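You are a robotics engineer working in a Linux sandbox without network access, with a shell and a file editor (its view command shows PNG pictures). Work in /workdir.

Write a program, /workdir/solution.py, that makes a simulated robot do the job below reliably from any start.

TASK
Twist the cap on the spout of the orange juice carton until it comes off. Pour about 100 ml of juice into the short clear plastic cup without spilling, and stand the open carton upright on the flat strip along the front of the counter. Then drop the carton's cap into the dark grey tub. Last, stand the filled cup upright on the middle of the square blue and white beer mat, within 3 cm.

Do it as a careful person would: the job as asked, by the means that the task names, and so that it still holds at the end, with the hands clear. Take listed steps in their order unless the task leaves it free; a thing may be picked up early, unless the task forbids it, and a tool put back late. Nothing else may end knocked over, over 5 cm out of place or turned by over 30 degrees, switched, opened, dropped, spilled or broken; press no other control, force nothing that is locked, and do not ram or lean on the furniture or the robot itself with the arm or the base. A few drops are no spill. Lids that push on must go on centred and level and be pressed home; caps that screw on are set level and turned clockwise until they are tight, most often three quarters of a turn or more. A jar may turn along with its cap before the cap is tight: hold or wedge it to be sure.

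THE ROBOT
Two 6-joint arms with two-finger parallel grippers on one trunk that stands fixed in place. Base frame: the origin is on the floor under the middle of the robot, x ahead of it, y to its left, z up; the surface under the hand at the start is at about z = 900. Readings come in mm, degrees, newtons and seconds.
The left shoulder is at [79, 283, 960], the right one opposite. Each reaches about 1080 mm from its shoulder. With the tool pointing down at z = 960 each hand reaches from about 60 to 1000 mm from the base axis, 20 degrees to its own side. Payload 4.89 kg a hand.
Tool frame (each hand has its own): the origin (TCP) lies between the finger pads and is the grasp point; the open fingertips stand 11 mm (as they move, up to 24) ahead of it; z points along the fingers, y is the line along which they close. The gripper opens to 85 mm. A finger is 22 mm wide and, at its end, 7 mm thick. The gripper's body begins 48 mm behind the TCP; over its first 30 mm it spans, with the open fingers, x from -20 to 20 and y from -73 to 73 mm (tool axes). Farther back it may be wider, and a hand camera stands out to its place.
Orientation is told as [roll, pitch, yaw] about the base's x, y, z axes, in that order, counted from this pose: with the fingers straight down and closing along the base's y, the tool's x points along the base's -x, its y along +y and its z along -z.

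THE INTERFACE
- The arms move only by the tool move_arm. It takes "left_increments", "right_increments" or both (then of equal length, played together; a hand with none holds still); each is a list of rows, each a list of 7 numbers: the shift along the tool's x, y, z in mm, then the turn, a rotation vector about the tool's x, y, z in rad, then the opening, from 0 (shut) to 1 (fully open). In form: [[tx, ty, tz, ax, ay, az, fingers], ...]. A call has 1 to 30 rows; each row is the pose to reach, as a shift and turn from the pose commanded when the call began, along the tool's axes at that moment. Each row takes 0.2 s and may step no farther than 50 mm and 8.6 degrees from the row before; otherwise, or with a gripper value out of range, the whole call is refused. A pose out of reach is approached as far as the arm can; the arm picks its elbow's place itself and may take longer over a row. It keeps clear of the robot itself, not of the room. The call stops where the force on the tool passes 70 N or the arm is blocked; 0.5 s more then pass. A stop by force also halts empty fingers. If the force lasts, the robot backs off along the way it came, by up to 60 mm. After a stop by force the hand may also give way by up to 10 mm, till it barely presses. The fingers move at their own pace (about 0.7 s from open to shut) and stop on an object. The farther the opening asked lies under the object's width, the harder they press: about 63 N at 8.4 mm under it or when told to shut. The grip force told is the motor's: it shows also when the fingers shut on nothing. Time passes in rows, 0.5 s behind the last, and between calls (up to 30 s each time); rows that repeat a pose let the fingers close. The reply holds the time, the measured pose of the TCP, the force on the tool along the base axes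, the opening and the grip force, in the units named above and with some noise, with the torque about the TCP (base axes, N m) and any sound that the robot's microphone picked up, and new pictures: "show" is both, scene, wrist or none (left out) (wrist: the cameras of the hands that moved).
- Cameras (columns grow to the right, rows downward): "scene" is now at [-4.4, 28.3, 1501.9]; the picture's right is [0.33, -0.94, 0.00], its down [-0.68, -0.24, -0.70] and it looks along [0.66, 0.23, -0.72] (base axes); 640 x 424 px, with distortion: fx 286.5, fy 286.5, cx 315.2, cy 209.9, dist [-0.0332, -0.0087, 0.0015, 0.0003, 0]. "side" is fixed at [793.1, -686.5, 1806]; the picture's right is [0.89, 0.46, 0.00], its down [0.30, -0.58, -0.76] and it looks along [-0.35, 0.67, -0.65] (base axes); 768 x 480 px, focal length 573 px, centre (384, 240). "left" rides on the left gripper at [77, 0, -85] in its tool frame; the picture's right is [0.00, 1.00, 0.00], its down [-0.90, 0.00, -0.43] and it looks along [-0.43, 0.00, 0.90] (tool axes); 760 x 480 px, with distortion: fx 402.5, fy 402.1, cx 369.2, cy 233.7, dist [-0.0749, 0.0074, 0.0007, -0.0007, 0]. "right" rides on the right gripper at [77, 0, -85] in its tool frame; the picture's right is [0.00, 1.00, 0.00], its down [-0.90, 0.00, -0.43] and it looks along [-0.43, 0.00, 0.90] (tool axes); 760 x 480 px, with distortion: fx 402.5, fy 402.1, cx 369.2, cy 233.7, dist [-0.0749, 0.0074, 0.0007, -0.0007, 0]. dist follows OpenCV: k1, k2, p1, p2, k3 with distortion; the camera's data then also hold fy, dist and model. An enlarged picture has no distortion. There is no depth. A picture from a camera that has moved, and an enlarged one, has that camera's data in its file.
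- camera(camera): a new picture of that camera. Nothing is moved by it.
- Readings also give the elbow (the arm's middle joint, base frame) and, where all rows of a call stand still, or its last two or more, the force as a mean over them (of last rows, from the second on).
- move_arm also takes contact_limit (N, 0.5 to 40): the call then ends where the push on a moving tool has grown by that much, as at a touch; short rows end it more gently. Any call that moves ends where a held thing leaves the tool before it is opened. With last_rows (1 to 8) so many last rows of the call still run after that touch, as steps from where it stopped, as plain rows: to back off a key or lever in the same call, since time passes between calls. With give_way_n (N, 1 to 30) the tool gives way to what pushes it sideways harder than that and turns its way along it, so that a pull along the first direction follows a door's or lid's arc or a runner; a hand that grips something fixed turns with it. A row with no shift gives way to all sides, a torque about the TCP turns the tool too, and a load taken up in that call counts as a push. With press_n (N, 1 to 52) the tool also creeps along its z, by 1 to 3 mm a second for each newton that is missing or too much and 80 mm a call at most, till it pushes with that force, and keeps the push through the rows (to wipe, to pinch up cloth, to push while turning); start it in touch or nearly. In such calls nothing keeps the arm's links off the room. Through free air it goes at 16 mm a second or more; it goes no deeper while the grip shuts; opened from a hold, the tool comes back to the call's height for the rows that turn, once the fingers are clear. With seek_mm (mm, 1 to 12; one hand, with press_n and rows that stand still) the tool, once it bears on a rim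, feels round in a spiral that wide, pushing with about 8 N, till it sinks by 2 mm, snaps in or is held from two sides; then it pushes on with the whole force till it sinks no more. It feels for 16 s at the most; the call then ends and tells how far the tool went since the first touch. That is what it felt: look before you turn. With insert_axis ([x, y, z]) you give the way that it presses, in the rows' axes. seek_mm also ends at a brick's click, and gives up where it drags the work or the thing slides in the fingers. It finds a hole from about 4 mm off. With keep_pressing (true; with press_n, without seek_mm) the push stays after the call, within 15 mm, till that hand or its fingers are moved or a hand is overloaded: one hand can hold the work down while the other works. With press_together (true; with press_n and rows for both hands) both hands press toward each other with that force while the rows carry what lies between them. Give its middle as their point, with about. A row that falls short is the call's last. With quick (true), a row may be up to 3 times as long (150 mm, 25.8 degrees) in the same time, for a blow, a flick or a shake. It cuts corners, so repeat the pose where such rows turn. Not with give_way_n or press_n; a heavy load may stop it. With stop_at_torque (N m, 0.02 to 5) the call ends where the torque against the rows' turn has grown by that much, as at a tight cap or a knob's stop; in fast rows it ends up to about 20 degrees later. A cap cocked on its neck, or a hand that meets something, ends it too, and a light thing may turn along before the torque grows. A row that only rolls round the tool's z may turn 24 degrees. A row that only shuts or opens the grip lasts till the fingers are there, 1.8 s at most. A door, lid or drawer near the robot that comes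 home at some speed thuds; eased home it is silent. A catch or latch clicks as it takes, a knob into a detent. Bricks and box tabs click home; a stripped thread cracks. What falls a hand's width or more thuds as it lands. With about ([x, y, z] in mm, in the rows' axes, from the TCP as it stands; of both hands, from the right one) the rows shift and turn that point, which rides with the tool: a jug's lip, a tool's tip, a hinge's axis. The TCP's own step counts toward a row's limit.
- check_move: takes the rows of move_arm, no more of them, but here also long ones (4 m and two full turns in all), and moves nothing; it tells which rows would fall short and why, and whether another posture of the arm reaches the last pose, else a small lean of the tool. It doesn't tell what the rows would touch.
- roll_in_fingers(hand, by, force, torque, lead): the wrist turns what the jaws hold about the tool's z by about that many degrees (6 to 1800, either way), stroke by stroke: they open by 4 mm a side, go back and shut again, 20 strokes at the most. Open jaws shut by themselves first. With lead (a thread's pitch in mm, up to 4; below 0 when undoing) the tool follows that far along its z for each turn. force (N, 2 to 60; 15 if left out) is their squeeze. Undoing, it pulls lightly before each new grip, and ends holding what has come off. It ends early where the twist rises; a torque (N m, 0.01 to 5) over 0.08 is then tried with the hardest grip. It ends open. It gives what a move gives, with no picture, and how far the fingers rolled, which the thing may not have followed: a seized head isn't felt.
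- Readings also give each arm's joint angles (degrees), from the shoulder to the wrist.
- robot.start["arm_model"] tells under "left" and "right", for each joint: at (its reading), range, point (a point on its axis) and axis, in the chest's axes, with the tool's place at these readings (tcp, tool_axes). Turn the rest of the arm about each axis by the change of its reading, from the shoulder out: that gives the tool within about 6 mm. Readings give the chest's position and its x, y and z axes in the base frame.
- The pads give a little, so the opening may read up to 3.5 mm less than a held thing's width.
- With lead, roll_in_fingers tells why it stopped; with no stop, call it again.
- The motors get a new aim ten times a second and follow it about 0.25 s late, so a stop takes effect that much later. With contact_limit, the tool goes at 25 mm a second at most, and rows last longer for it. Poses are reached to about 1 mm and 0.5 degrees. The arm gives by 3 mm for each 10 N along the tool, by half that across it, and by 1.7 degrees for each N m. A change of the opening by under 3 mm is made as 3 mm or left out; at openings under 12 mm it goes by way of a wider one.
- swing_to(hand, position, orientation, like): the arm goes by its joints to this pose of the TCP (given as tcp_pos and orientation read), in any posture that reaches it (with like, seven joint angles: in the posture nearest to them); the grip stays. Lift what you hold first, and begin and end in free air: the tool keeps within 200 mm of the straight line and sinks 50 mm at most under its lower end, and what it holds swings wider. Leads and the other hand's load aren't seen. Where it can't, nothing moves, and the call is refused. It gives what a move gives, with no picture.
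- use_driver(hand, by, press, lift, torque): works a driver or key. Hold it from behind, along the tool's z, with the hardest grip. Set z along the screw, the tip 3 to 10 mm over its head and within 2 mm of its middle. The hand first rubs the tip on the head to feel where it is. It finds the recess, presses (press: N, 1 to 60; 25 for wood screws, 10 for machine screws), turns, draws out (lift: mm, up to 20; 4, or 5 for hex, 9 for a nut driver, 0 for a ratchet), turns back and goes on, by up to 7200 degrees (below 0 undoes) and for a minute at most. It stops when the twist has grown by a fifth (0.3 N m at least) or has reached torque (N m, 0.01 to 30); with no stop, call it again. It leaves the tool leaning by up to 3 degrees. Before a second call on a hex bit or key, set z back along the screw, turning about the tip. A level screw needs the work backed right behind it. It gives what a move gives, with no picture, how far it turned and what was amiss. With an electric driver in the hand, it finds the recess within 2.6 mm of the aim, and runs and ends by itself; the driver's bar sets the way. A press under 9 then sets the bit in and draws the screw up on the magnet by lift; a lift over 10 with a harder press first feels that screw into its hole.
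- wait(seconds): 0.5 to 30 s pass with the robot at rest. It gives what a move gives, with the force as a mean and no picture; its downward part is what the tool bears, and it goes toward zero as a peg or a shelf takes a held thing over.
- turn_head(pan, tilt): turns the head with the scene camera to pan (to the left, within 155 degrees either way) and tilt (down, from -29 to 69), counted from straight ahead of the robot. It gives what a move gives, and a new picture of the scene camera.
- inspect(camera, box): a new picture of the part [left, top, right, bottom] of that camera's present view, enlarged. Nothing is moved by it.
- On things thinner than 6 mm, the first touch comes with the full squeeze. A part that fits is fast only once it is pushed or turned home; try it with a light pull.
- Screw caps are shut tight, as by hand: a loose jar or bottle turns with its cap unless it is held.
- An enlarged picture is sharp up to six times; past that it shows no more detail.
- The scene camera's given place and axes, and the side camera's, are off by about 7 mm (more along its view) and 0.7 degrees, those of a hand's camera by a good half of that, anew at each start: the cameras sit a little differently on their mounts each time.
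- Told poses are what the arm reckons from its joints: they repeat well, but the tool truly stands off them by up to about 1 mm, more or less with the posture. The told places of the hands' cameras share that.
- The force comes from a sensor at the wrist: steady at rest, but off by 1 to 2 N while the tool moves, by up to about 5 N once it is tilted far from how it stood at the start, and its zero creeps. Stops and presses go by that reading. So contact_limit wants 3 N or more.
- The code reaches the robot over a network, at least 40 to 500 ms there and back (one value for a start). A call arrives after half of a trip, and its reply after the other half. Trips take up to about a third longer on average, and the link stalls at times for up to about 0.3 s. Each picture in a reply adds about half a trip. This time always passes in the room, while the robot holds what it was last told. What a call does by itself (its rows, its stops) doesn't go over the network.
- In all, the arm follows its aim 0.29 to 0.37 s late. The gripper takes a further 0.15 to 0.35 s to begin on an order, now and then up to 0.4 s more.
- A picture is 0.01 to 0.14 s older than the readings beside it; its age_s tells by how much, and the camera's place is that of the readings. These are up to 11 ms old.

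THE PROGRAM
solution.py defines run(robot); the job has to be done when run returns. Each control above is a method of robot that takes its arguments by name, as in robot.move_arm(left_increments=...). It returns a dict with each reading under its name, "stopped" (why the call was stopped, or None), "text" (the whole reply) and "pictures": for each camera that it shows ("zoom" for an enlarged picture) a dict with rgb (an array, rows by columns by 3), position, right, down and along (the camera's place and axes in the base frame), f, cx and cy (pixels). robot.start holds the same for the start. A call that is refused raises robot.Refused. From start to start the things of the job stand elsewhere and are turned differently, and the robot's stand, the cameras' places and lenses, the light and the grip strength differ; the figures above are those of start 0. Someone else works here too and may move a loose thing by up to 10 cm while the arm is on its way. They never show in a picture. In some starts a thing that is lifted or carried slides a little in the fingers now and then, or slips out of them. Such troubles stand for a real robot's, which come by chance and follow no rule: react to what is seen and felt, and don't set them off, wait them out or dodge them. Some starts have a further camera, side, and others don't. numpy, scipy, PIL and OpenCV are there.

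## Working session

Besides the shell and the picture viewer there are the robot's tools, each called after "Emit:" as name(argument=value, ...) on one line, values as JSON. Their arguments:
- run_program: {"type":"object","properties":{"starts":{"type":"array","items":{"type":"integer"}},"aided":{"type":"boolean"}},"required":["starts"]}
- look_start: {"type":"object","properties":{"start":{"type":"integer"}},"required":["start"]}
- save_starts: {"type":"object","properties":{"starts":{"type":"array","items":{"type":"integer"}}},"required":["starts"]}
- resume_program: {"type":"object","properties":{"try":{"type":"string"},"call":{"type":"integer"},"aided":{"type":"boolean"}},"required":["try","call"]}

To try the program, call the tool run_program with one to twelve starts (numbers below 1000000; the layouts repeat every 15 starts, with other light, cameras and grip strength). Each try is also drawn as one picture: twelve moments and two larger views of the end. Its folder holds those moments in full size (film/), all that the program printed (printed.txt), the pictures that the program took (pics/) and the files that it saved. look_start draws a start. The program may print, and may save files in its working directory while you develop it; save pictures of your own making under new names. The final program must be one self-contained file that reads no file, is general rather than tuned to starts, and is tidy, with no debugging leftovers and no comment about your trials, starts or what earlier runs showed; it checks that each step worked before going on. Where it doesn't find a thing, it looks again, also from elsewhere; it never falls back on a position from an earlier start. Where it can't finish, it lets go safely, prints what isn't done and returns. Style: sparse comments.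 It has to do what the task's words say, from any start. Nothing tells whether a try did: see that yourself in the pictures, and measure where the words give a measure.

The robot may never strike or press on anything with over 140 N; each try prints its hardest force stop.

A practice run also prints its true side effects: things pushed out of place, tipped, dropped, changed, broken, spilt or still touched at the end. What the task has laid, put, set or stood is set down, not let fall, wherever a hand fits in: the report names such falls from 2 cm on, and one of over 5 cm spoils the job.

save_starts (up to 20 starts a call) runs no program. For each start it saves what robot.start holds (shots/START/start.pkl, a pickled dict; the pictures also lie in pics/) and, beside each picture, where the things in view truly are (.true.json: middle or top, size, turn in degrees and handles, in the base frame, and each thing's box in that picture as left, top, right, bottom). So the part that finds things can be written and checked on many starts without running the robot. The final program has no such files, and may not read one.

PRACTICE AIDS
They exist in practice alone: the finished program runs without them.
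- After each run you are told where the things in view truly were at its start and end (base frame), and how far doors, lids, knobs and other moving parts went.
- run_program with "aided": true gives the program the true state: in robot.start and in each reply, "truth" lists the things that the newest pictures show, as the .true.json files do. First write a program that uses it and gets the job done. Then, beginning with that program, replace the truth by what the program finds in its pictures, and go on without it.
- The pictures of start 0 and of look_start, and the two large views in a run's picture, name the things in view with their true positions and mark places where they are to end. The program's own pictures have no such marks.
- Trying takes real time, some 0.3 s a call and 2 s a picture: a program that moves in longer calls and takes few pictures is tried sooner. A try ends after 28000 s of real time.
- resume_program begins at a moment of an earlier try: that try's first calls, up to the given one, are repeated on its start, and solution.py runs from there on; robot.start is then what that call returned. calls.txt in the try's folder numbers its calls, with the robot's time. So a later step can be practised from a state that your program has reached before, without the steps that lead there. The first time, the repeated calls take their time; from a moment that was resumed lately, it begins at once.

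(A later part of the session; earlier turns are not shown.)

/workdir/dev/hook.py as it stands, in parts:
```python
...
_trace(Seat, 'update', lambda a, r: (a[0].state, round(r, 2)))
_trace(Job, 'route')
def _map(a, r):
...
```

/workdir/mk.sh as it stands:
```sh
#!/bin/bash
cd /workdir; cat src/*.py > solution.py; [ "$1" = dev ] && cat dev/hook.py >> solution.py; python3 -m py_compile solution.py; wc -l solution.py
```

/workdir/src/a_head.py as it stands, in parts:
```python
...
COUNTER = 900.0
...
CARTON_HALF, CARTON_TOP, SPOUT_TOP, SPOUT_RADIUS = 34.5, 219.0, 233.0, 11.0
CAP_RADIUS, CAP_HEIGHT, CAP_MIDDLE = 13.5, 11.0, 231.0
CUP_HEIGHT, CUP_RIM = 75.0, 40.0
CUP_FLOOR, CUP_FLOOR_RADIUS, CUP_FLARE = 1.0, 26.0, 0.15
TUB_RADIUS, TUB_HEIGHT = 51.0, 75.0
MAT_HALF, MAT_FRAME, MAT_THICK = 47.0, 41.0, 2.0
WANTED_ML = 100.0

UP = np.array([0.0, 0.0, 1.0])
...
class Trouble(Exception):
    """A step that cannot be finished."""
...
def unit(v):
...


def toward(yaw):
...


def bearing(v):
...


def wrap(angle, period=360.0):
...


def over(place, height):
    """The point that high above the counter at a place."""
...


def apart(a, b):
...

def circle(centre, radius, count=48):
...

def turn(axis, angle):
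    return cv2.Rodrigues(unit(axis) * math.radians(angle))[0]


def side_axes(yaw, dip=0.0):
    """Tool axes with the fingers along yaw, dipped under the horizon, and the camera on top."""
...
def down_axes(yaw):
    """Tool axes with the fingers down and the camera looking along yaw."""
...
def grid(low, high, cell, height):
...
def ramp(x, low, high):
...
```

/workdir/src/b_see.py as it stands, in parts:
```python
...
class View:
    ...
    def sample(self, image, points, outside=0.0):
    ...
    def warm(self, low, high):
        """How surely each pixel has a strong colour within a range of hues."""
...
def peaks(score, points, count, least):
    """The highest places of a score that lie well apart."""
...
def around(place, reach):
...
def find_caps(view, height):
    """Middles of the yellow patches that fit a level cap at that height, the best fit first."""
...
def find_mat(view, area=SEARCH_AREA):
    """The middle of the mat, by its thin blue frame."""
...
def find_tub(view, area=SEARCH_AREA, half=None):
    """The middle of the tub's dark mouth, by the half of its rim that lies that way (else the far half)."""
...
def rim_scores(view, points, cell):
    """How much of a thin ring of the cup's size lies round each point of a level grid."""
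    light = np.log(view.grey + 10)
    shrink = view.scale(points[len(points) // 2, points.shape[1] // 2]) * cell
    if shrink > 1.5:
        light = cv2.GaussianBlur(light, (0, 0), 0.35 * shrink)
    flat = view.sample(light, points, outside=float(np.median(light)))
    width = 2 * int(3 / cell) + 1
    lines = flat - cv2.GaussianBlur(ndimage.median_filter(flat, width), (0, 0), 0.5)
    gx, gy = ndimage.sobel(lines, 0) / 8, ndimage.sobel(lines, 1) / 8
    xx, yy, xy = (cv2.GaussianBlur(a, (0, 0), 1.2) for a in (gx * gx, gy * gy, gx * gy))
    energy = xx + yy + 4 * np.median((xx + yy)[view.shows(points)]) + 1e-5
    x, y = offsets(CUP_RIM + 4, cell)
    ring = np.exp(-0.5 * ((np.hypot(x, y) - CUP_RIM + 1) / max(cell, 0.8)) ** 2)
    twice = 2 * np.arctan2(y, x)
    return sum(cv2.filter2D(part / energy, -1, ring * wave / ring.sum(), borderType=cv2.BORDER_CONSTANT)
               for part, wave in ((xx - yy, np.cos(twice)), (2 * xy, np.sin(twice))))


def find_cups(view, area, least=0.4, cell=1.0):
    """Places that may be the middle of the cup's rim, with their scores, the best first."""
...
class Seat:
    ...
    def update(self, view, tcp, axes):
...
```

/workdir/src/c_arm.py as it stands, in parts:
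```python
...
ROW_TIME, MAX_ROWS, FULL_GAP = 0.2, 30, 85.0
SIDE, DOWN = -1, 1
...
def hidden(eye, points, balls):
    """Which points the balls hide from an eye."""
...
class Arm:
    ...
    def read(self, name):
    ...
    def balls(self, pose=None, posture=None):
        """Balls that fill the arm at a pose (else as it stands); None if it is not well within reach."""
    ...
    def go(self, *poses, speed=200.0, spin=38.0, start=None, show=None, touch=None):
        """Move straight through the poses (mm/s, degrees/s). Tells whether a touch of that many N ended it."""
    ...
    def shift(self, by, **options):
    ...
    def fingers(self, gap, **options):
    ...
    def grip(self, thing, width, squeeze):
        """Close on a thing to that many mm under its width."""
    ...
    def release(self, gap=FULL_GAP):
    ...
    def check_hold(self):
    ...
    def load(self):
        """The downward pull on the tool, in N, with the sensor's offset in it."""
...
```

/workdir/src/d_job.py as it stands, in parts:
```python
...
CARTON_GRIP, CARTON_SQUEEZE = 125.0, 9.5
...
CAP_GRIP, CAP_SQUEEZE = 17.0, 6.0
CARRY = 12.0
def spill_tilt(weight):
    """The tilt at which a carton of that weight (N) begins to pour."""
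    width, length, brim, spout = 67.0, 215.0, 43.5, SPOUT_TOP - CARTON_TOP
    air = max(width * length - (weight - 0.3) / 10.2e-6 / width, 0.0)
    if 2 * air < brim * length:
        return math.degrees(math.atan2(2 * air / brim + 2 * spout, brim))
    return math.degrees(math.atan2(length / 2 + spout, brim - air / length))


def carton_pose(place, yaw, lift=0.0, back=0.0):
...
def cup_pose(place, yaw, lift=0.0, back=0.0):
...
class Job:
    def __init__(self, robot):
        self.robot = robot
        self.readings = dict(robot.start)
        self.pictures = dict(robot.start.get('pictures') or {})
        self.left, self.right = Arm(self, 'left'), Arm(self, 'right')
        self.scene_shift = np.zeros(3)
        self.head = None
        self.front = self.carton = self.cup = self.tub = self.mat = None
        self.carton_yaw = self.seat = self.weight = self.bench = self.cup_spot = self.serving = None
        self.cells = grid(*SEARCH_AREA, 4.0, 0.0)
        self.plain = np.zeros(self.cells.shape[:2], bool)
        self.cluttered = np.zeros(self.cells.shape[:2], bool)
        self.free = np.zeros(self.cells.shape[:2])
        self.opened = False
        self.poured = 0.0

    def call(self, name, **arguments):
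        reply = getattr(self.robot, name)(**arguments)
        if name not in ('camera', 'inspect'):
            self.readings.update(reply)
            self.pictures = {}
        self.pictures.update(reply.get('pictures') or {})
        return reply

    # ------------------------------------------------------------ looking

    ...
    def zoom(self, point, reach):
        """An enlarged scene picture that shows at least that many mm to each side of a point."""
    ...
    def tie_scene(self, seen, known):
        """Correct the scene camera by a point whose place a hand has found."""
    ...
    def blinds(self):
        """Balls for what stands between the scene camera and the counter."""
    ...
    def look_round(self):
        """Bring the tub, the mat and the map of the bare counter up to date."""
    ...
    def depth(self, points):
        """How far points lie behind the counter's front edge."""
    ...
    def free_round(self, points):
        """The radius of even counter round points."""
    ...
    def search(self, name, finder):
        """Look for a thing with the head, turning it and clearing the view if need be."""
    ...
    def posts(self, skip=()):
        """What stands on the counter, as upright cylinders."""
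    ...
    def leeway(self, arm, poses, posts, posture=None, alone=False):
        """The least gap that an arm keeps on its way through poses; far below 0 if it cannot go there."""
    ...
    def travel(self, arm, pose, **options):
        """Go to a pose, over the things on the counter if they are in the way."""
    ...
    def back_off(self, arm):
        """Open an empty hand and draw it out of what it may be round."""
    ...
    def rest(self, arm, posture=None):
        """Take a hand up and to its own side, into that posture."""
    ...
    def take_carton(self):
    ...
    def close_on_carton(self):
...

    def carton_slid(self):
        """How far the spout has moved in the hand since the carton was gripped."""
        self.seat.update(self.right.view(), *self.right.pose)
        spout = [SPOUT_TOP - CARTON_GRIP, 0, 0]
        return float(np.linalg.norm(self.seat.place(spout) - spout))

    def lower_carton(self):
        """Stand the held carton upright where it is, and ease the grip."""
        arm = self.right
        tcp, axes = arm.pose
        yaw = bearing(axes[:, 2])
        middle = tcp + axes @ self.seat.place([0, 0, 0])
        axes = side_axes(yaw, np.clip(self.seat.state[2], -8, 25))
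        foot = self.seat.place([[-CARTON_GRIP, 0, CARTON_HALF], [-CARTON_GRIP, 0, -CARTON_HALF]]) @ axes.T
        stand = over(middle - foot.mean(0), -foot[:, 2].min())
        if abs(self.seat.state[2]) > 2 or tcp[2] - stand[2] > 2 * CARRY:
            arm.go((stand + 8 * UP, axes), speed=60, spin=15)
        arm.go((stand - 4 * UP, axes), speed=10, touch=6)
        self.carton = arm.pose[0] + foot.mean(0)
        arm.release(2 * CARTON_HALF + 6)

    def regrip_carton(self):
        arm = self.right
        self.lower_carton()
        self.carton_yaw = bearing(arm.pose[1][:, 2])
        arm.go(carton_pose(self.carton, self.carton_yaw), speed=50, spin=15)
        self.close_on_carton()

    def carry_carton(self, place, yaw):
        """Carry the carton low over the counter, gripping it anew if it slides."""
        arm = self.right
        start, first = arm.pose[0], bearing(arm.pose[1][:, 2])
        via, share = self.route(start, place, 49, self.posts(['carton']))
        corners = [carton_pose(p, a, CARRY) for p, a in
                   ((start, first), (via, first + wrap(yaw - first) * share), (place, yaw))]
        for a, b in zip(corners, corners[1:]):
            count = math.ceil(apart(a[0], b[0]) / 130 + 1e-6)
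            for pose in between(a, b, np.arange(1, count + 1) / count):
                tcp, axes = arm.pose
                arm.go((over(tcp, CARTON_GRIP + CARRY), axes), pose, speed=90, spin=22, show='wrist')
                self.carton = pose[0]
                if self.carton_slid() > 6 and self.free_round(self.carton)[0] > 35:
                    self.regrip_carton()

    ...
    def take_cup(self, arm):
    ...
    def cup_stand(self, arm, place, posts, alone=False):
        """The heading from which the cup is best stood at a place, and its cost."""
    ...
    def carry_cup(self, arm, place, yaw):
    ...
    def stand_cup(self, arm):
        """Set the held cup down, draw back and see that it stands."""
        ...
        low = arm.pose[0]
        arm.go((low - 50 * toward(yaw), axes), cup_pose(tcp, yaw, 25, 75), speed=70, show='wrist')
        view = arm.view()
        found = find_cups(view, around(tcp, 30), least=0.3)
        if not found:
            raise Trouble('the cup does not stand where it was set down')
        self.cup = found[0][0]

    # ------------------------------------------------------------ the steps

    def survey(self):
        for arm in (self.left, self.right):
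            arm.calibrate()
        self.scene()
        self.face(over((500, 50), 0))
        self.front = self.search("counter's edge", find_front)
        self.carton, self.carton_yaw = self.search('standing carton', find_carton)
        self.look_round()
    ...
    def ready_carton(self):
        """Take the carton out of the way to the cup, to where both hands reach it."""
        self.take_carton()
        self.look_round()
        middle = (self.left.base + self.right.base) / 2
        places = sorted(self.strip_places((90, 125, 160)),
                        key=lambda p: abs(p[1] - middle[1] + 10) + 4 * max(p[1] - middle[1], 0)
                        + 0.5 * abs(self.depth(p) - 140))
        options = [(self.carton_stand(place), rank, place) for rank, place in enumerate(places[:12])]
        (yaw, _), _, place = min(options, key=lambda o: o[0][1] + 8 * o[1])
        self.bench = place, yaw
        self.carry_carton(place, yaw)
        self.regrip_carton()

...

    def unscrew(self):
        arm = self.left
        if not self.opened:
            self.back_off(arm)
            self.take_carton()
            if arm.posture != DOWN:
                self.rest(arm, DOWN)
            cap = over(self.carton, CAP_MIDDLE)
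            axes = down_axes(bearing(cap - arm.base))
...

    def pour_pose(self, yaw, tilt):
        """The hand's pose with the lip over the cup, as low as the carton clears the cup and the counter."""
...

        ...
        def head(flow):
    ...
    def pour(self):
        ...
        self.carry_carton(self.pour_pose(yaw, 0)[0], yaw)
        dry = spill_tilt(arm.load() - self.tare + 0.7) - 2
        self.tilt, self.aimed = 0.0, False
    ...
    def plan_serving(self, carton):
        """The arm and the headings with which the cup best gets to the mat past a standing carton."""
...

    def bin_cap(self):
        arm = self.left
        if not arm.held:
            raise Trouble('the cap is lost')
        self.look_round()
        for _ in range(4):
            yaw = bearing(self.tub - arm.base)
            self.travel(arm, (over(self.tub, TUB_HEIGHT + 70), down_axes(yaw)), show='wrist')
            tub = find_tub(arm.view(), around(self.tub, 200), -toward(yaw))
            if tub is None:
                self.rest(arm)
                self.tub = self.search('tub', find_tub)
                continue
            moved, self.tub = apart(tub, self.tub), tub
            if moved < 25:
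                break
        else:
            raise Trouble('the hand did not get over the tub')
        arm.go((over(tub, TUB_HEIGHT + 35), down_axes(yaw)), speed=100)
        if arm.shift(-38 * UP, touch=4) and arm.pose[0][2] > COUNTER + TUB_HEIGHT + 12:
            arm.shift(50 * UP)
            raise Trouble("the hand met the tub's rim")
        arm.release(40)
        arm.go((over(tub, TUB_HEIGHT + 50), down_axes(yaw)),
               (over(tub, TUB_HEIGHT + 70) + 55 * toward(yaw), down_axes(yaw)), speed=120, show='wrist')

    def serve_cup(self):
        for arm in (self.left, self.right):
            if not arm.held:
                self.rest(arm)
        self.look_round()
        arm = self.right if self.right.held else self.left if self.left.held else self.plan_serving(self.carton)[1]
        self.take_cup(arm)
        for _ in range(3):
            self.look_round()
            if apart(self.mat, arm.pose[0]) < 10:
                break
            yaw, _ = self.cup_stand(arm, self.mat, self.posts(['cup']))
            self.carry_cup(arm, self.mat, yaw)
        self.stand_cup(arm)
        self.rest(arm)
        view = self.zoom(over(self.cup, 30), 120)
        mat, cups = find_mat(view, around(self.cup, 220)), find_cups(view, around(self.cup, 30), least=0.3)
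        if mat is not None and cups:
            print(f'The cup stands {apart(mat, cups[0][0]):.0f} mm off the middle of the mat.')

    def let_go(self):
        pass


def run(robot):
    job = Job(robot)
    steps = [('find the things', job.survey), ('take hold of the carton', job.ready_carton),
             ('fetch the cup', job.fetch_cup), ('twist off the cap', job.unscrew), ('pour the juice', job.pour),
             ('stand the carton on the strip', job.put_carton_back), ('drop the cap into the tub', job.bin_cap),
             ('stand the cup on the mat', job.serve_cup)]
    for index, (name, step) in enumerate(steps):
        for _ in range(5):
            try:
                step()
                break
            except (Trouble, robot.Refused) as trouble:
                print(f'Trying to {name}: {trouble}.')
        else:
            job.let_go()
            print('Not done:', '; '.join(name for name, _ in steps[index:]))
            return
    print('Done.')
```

View /tmp/o.png

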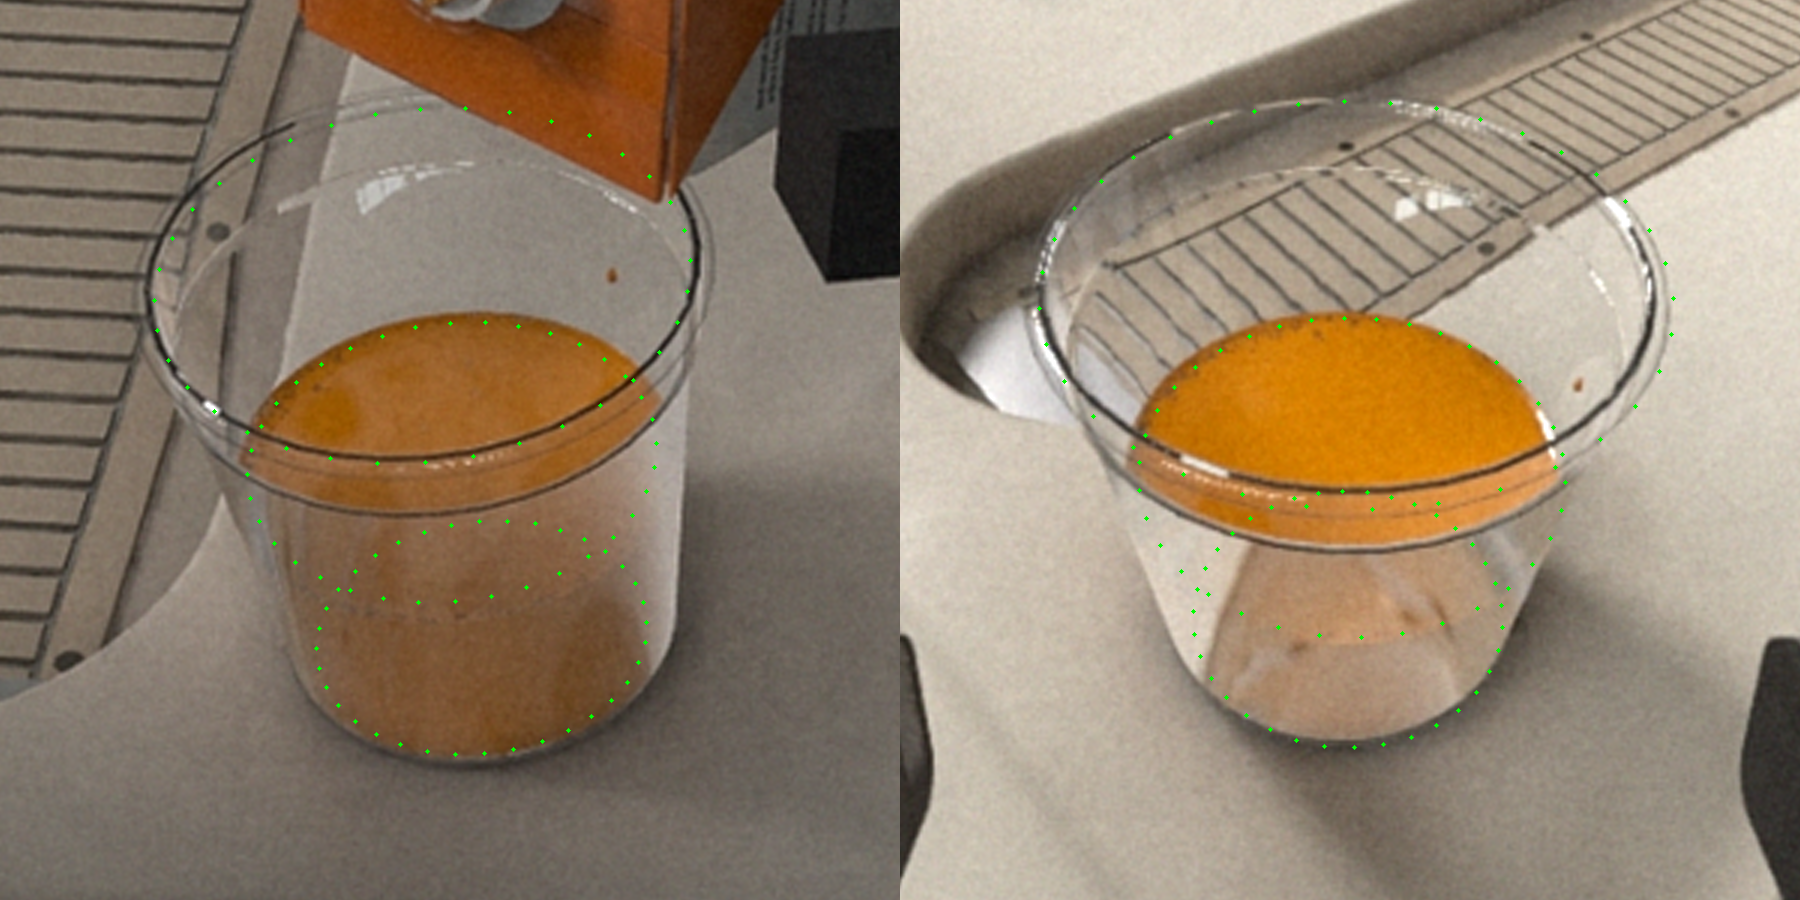

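```bash
cd /workdir && cp -r src /tmp/src_v1 && python3 - <<'E'
import re
def sub(path, old, new):
    s = open(path).read()
    assert s.count(old) == 1, (path, old, s.count(old))
    open(path, 'w').write(s.replace(old, new))
def method(path, name, new):
    s = open(path).read()
    m = re.search(r'^    def %s\(.*?(?=^    def |^    # ---|^def |\Z)' % name, s, re.S | re.M)
    open(path, 'w').write(s[:m.start()] + (new.strip('\n') + '\n\n' if new else '') + s[m.end():])
open('/workdir/dev/ed.py','w').write('''import re
def sub(path, old, new):
    s = open(path).read()
    assert s.count(old) == 1, (path, old, s.count(old))
    open(path, 'w').write(s.replace(old, new))
def method(path, name, new):
    s = open(path).read()
    m = re.search(r'^    def %s\\(.*?(?=^    def |^    @|^    # ---|^\\n^def |\\Z)' % name, s, re.S | re.M)
    open(path, 'w').write(s[:m.start()] + (new.strip('\\n') + '\\n\\n' if new else '') + s[m.end():])
def func(path, name, new):
    s = open(path).read()
    m = re.search(r'^(def|class) %s[(:].*?(?=^def |^class |^# ---|\\Z)' % name, s, re.S | re.M)
    open(path, 'w').write(s[:m.start()] + (new.strip('\\n') + ('\\n\\n\\n' if m.end() < len(s) else '\\n') if new else '') + s[m.end():])
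A, B, C, D = ('/workdir/src/' + n for n in ('a_head.py', 'b_see.py', 'c_arm.py', 'd_job.py'))
''')
exec(open('/workdir/dev/ed.py').read())
sub(A, "1.0, 26.0, 0.15", "1.0, 27.5, 0.14")
sub(B, "np.hypot(x, y) - CUP_RIM + 1)", "np.hypot(x, y) - CUP_RIM)")
sub(D, """        self.carton_yaw = self.seat = self.weight = self.bench = self.cup_spot = self.serving = None
""", """        self.carton_yaw = self.seat = self.tare = self.weight = self.bench = None
        self.tilt, self.aimed = 0.0, False
""")
method(D, 'route', '''
    def route(self, arm, pose_at, start, end, yaw, radius, posts):
        """Places and headings by which a carried thing stays over even counter and clear of the others."""
        vias = grid(*around((start + end) / 2, apart(start, end) / 2 + 120), 20.0, 0.0).reshape(-1, 3)
        shares = np.linspace(0.05, 0.95, 12)[:, None]
        cost = 0.0
        for tip in (over(start, 0), over(end, 0)):
            points = tip + (vias[:, None] - tip) * shares
            gap = (apart(points[:, :, None], posts) - posts[:, 3]).min(2, initial=1000) - radius
            risk = 4 * ramp(self.free_round(points), radius + 10, radius - 15) + 60 * ramp(gap, 45, 0)
            cost = cost + (1 + risk.mean(1)) * apart(vias, tip)
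        first = bearing(arm.pose[1][:, 2])
        options = []
        for via, score in peaks(1e5 - cost, vias, 12, 0):
            share = apart(start, via) / (apart(start, via) + apart(via, end) + 1e-6)
            for swerve in (0, -20, 20):
                stops = [(start, first), (via, first + wrap(yaw - first) * share + swerve), (end, yaw)]
                gap = self.leeway(arm, [pose_at(*stop, CARRY) for stop in stops], posts)
                options.append((30 * max(25 - gap, 0) + abs(swerve) - score, stops))
        return min(options, key=lambda o: o[0])[1]
''')
method(D, 'carton_slid', '''
    def carton_slid(self):
        """How far the spout has moved in the hand since the carton was gripped."""
        tcp, axes = self.right.pose
        self.seat.update(self.right.view(), tcp, axes)
        self.carton = tcp + axes @ self.seat.place([0, 0, 0])
        spout = [SPOUT_TOP - CARTON_GRIP, 0, 0]
        return float(np.linalg.norm(self.seat.place(spout) - spout))

    def upright(self, place, yaw, lift):
        """The hand's pose that holds the carton, as it sits in the fingers, upright over a place."""
        axes = side_axes(yaw, np.clip(self.seat.state[2], -8, 25))
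        foot = self.seat.place([[-CARTON_GRIP, 0, CARTON_HALF], [-CARTON_GRIP, 0, -CARTON_HALF]]) @ axes.T
        return over(place - foot.mean(0), lift - foot[:, 2].min()), axes
''')
method(D, 'lower_carton', '''
    def lower_carton(self):
        """Stand the held carton upright where it is, and ease the grip."""
        arm = self.right
        self.carton_yaw = bearing(arm.pose[1][:, 2])
        if not arm.go(self.upright(self.carton, self.carton_yaw, -20), speed=10, touch=6):
            raise Trouble('the carton did not meet the counter')
        arm.release(2 * CARTON_HALF + 6)
''')
method(D, 'regrip_carton', '''
    def regrip_carton(self):
        self.lower_carton()
        self.right.go(carton_pose(self.carton, self.carton_yaw), speed=50, spin=15)
        self.close_on_carton()
''')
method(D, 'carry_carton', '''
    def carry_carton(self, place, yaw):
        """Carry the carton low over the counter, making up for any slide in the fingers."""
        arm = self.right
        stops = self.route(arm, carton_pose, self.carton, place, yaw, 49, self.posts(['carton']))
        last = stops[0]
        for (a, first), (b, second) in zip(stops, stops[1:]):
            for share in np.linspace(0, 1, 2 + int(apart(a, b) / 120))[1:]:
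                stop = a + (b - a) * share, first + wrap(second - first) * share
                arm.go(self.upright(*last, CARRY), self.upright(*stop, CARRY), speed=90, spin=22, show='wrist')
                self.carton_slid()
                last = stop
        arm.go(self.upright(*last, CARRY), speed=60, spin=15)
        self.carton = place
''')
sub(D, """        start, first = arm.pose[0], bearing(arm.pose[1][:, 2])
        via, share = self.route(start, place, 35, self.posts(['cup']))
        try:
            arm.go(cup_pose(start, first, CARRY), speed=40)
            arm.go(cup_pose(via, first + wrap(yaw - first) * share, CARRY), speed=90, spin=22)
            arm.go(cup_pose(place, yaw, CARRY), speed=90, spin=22)
""", """        stops = self.route(arm, cup_pose, arm.pose[0], place, yaw, 35, self.posts(['cup']))
        try:
            for stop, speed in zip(stops, (40, 90, 90)):
                arm.go(cup_pose(*stop, CARRY), speed=speed, spin=22)
""")
sub(D, """        self.take_carton()
        self.look_round()
        middle = (""", """        self.take_carton()
        if self.weight is None:
            self.right.shift(CARRY * UP, speed=40)
            weight = self.right.load() - self.tare
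            self.right.check_hold()
            self.weight = weight
        self.look_round()
        middle = (""")
sub(D, "dry = spill_tilt(arm.load() - self.tare + 0.7) - 2", "dry = spill_tilt(self.weight + 0.6 - JUICE_WEIGHT * self.poured) - 2")
sub(D, "(weight - 0.3) / 10.2e-6 / width", "(weight - 0.3) / JUICE_WEIGHT * 1000 / width")
sub(A, "WANTED_ML = 100.0", "WANTED_ML = 100.0\nJUICE_WEIGHT = 0.0102  # N per ml")

sub(D, """    # ------------------------------------------------------------ the steps
""", '''    # ------------------------------------------------------------ the cap

    def cap_guesses(self):
        """Places where the scene camera sees something like the cap, the nearest to where it fell first."""
        for aim in (self.cap, (450, 350), (450, -250), (850, 350), (850, -250)):
            view = self.zoom(over(aim, 0), 230)
            caps = [c for c in find_caps(view, CAP_HEIGHT / 2)
                    if self.depth(c) > 0 and not hidden(view.eye, c, self.blinds())]
            yield from sorted(caps, key=lambda c: apart(c, self.cap))
        yield over(self.cap, CAP_HEIGHT / 2)

    def pick_cap(self):
        """Pick up the fallen cap."""
        arm = self.left
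        self.rest(arm, DOWN)
        arm.opening = 55 / FULL_GAP
        for cap in self.cap_guesses():
            direct = bearing(cap - arm.base)
            gap, yaw = max((min(self.leeway(arm, [(cap + h * UP, down_axes(direct + a)) for h in (110, CAP_GRIP)],
                                            self.posts()), 20) - abs(a) / 30, direct + a) for a in range(-90, 91, 30))
            if gap < -5:
                continue
            axes, sights = down_axes(yaw), []
            for height in (110, 50):
                self.travel(arm, (over(cap, height), axes), show='wrist')
                view = arm.view()
                caps = [c for c in find_caps(view, CAP_HEIGHT / 2) if apart(c, cap) < height]
                if not caps:
                    break
                cap = caps[0]
                sights.append((view.eye, unit(cap - view.eye)))
            else:
                cap = crossing(*sights, COUNTER + np.arange(-15, 15.0))
                arm.go((over(cap, 45), axes), speed=60)
                if arm.go((cap + CAP_GRIP * UP - 8 * UP, axes), speed=15, touch=4):
                    arm.shift(4 * UP)
                arm.grip('cap', 2 * CAP_RADIUS, CAP_SQUEEZE)
                arm.shift(25 * UP, speed=60)
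                return
        raise Trouble('the cap is not to be found')

    def twist_cap(self):
        """Twist the cap off the held carton; tells whether there was one on it."""
        arm = self.left
        self.back_off(arm)
        self.take_carton()
        if arm.posture != DOWN:
            self.rest(arm, DOWN)
        spout = over(self.carton, CAP_MIDDLE)
        axes = down_axes(bearing(spout - arm.base))
        arm.opening = 50 / FULL_GAP
        self.travel(arm, (spout + 90 * UP, axes))
        arm.go((spout + 45 * UP, axes), speed=100, show='wrist')
        caps = [c for c in find_caps(arm.view(), CAP_MIDDLE) if apart(c, spout) < 35]
        if not caps:
            return False
        arm.go((caps[0] + 35 * UP, axes), speed=60)
        arm.go((caps[0] + CAP_GRIP * UP, axes), touch=5)
        if arm.pose[0][2] > caps[0][2] + CAP_GRIP + 4:
            raise Trouble('the fingers did not get round the cap')
        for _ in range(3):
            self.call('roll_in_fingers', hand=arm.hand, by=-900, force=30, torque=2.0, lead=-3)
            if arm.read('gripper_force') > 5:
                break
        if arm.read('gripper_force') < 5 or abs(arm.read('finger_gap') - 2 * CAP_RADIUS) > 5:
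            raise Trouble('the cap has not come off')
        arm.opening = (2 * CAP_RADIUS - CAP_SQUEEZE) / FULL_GAP
        self.cap = caps[0]
        if arm.shift(15 * UP, touch=8) and arm.read('gripper_force') > 5:
            raise Trouble('the cap still holds on its thread')
        arm.held = 'cap'
        arm.check_hold()
        return True

    def park_cap(self):
        """Hold the cap low over bare counter, out of the way of the pouring and of the view."""
        arm = self.left
        places = self.cells[::4, ::4].reshape(-1, 3)
        span = apart(places, arm.base)
        cost = (3 * np.maximum(260 - (places - self.cup)[:, 1], 0) + 3 * np.maximum(abs(span - 520) - 150, 0)
                + 4 * np.maximum(80 - self.free_round(places), 0) + 2 * np.maximum(160 - self.depth(places), 0)
                + 0.3 * apart(places, arm.pose[0]))
        for place, _ in peaks(2000 - cost, places, 15, 0):
            pose = over(place, 45), down_axes(bearing(place - arm.base))
            if self.leeway(arm, [pose], self.posts()) > 30 and not hidden(self.head.eye, circle(self.cup, 60),
                                                                          arm.balls(pose)).any():
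                tcp, axes = arm.pose
                high = max(tcp[2] - COUNTER, SPOUT_TOP + 55)
                arm.go((over(tcp, high), axes), (over(place, high), pose[1]), (over(place, 120), pose[1]))
                arm.go(pose, touch=5)
                return
        self.rest(arm)

    def cap_in_tub(self):
        """Look down into the tub for the cap."""
        yaw = bearing(self.tub - self.left.base)
        self.travel(self.left, (over(self.tub, TUB_HEIGHT + 70) + 55 * toward(yaw), down_axes(yaw)), show='wrist')
        view = self.left.view()
        tub = find_tub(view, around(self.tub, 150))
        if tub is None:
            raise Trouble('the tub is not where it was')
        self.tub = tub
        floor = grid(*around(tub, TUB_RADIUS), 1.0, CAP_HEIGHT)
        return (view.sample(view.warm(37, 62), floor) * (apart(floor, tub) < TUB_RADIUS)).sum() > 150

    # ------------------------------------------------------------ the steps
''')
s = open(D).read()
i = s.index("    def unscrew(self):"); j = s.index("    def pour_pose(")
s = s[:i] + '''    def unscrew(self):
        if not self.left.held and not self.twist_cap():
            if self.cap is None:
                raise Trouble('the cap is not to be seen on the carton')
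            self.pick_cap()
        self.park_cap()

''' + s[j:]
open(D,'w').write(s)
sub(D, "self.front = self.carton = self.cup = self.tub = self.mat = None", "self.front = self.carton = self.cap = self.cup = self.tub = self.mat = None")
sub(D, "        self.opened = False\n", "")
sub(D, """        self.pictures.update(reply.get('pictures') or {})
""", """        self.pictures.update(reply.get('pictures') or {})
        if self.left.held == 'cap':
            self.cap = self.left.pose[0]
""")
method(D, 'bin_cap', '''
    def bin_cap(self):
        arm = self.left
        arm.check_hold()
        self.look_round()
        if not arm.held:
            self.back_off(arm)
            if self.cap_in_tub():
                return
            self.pick_cap()
        yaw = bearing(self.tub - arm.base)
        for height in (70, 35):
            self.travel(arm, (over(self.tub, TUB_HEIGHT + height), down_axes(yaw)), show='wrist')
            tub = find_tub(arm.view(), around(self.tub, 200), -toward(yaw))
            if tub is None:
                self.rest(arm)
                raise Trouble('the tub is not where it was')
            moved, self.tub = apart(tub, self.tub), tub
        if moved > 10:
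            raise Trouble('the tub has been moved')
        if arm.shift(-38 * UP, touch=4) and arm.pose[0][2] > COUNTER + TUB_HEIGHT + 12:
            arm.shift(50 * UP)
            raise Trouble("the hand met the tub's rim")
        arm.release(40)
        arm.shift(70 * UP, speed=120)
        if not self.cap_in_tub():
            raise Trouble('the cap is not to be seen in the tub')
''')
method(D, 'serve_cup', '''
    def serve_cup(self):
        for arm in (self.left, self.right):
            if not arm.held:
                self.rest(arm)
        self.look_round()
        arm = self.right if self.right.held else self.left if self.left.held else self.plan_serving(self.carton)[1]
        self.take_cup(arm)
        for _ in range(3):
            self.look_round()
            if apart(self.mat, arm.pose[0]) < 8:
                break
            yaw, _ = self.cup_stand(arm, self.mat, self.posts(['cup']))
            self.carry_cup(arm, self.mat, yaw)
        self.stand_cup(arm)
        self.rest(arm)
        view = self.zoom(over(self.cup, 30), 120)
        mat, cups = find_mat(view, around(self.cup, 220)), find_cups(view, around(self.cup, 30), least=0.3)
        if mat is None or not cups:
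            raise Trouble('the cup is not to be seen on the mat')
        off = apart(mat, cups[0][0])
        self.tie_scene(cups[0][0], self.cup)
        self.mat = mat + self.cup - cups[0][0]
        if off > 18:
            raise Trouble(f'the cup stands {off:.0f} mm off the middle of the mat')
        print(f'The cup stands {off:.0f} mm from the middle of the mat.')
''')
method(D, 'let_go', '''
    def let_go(self, arm):
        """Set down what a hand holds, and take the hand away."""
        if arm.held:
            self.flat_ground(arm)
            arm.go((over(arm.pose[0], 15), arm.pose[1]), touch=4)
            arm.held = None
        self.rest(arm)

    def flat_ground(self, arm):
        if arm.held == 'carton' and self.bench:
            self.carry_carton(*self.bench)
''')
sub(D, """            job.let_go()
""", """            for arm in (job.left, job.right):
                attempt(f'free the {arm.hand} hand', lambda: job.let_go(arm))
""")
func(D, 'run', '''
def run(robot):
    def attempt(name, step, *arguments):
        for _ in range(5):
            try:
                step(*arguments)
                return True
            except (Trouble, robot.Refused) as trouble:
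                print(f'Trying to {name}: {trouble}.')
        return False

    job = Job(robot)
    steps = [('find the things', job.survey), ('take hold of the carton', job.ready_carton),
             ('fetch the cup', job.fetch_cup), ('twist off the cap', job.unscrew), ('pour the juice', job.pour),
             ('stand the carton on the strip', job.put_carton_back), ('drop the cap into the tub', job.bin_cap),
             ('stand the cup on the mat', job.serve_cup)]
    for index, (name, step) in enumerate(steps):
        if not attempt(name, step):
            for arm in (job.left, job.right):
                attempt(f'free the {arm.hand} hand', job.let_go, arm)
            print('Not done:', '; '.join(name for name, _ in steps[index:]))
            return
    print('Done.')
''')
sub(A, "def turn(axis, angle):", '''def crossing(first, second, heights):
    """The point on the second line of sight (eye, direction), at one of the heights, that is nearest the first."""
    a, b = (eye + way * ((heights - eye[2]) / way[2])[:, None] for eye, way in (first, second))
    return b[np.argmin(apart(a, b))]


def turn(axis, angle):''')
E
sed -i "s/^_trace(Job, 'route')/_trace(Job, 'route', lambda a, r: [(p[:2].round(), round(float(y))) for p, y in r])\n_trace(Job, 'cap_in_tub')/" dev/hook.py; ./mk.sh dev
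```

```text
1471 solution.py
```

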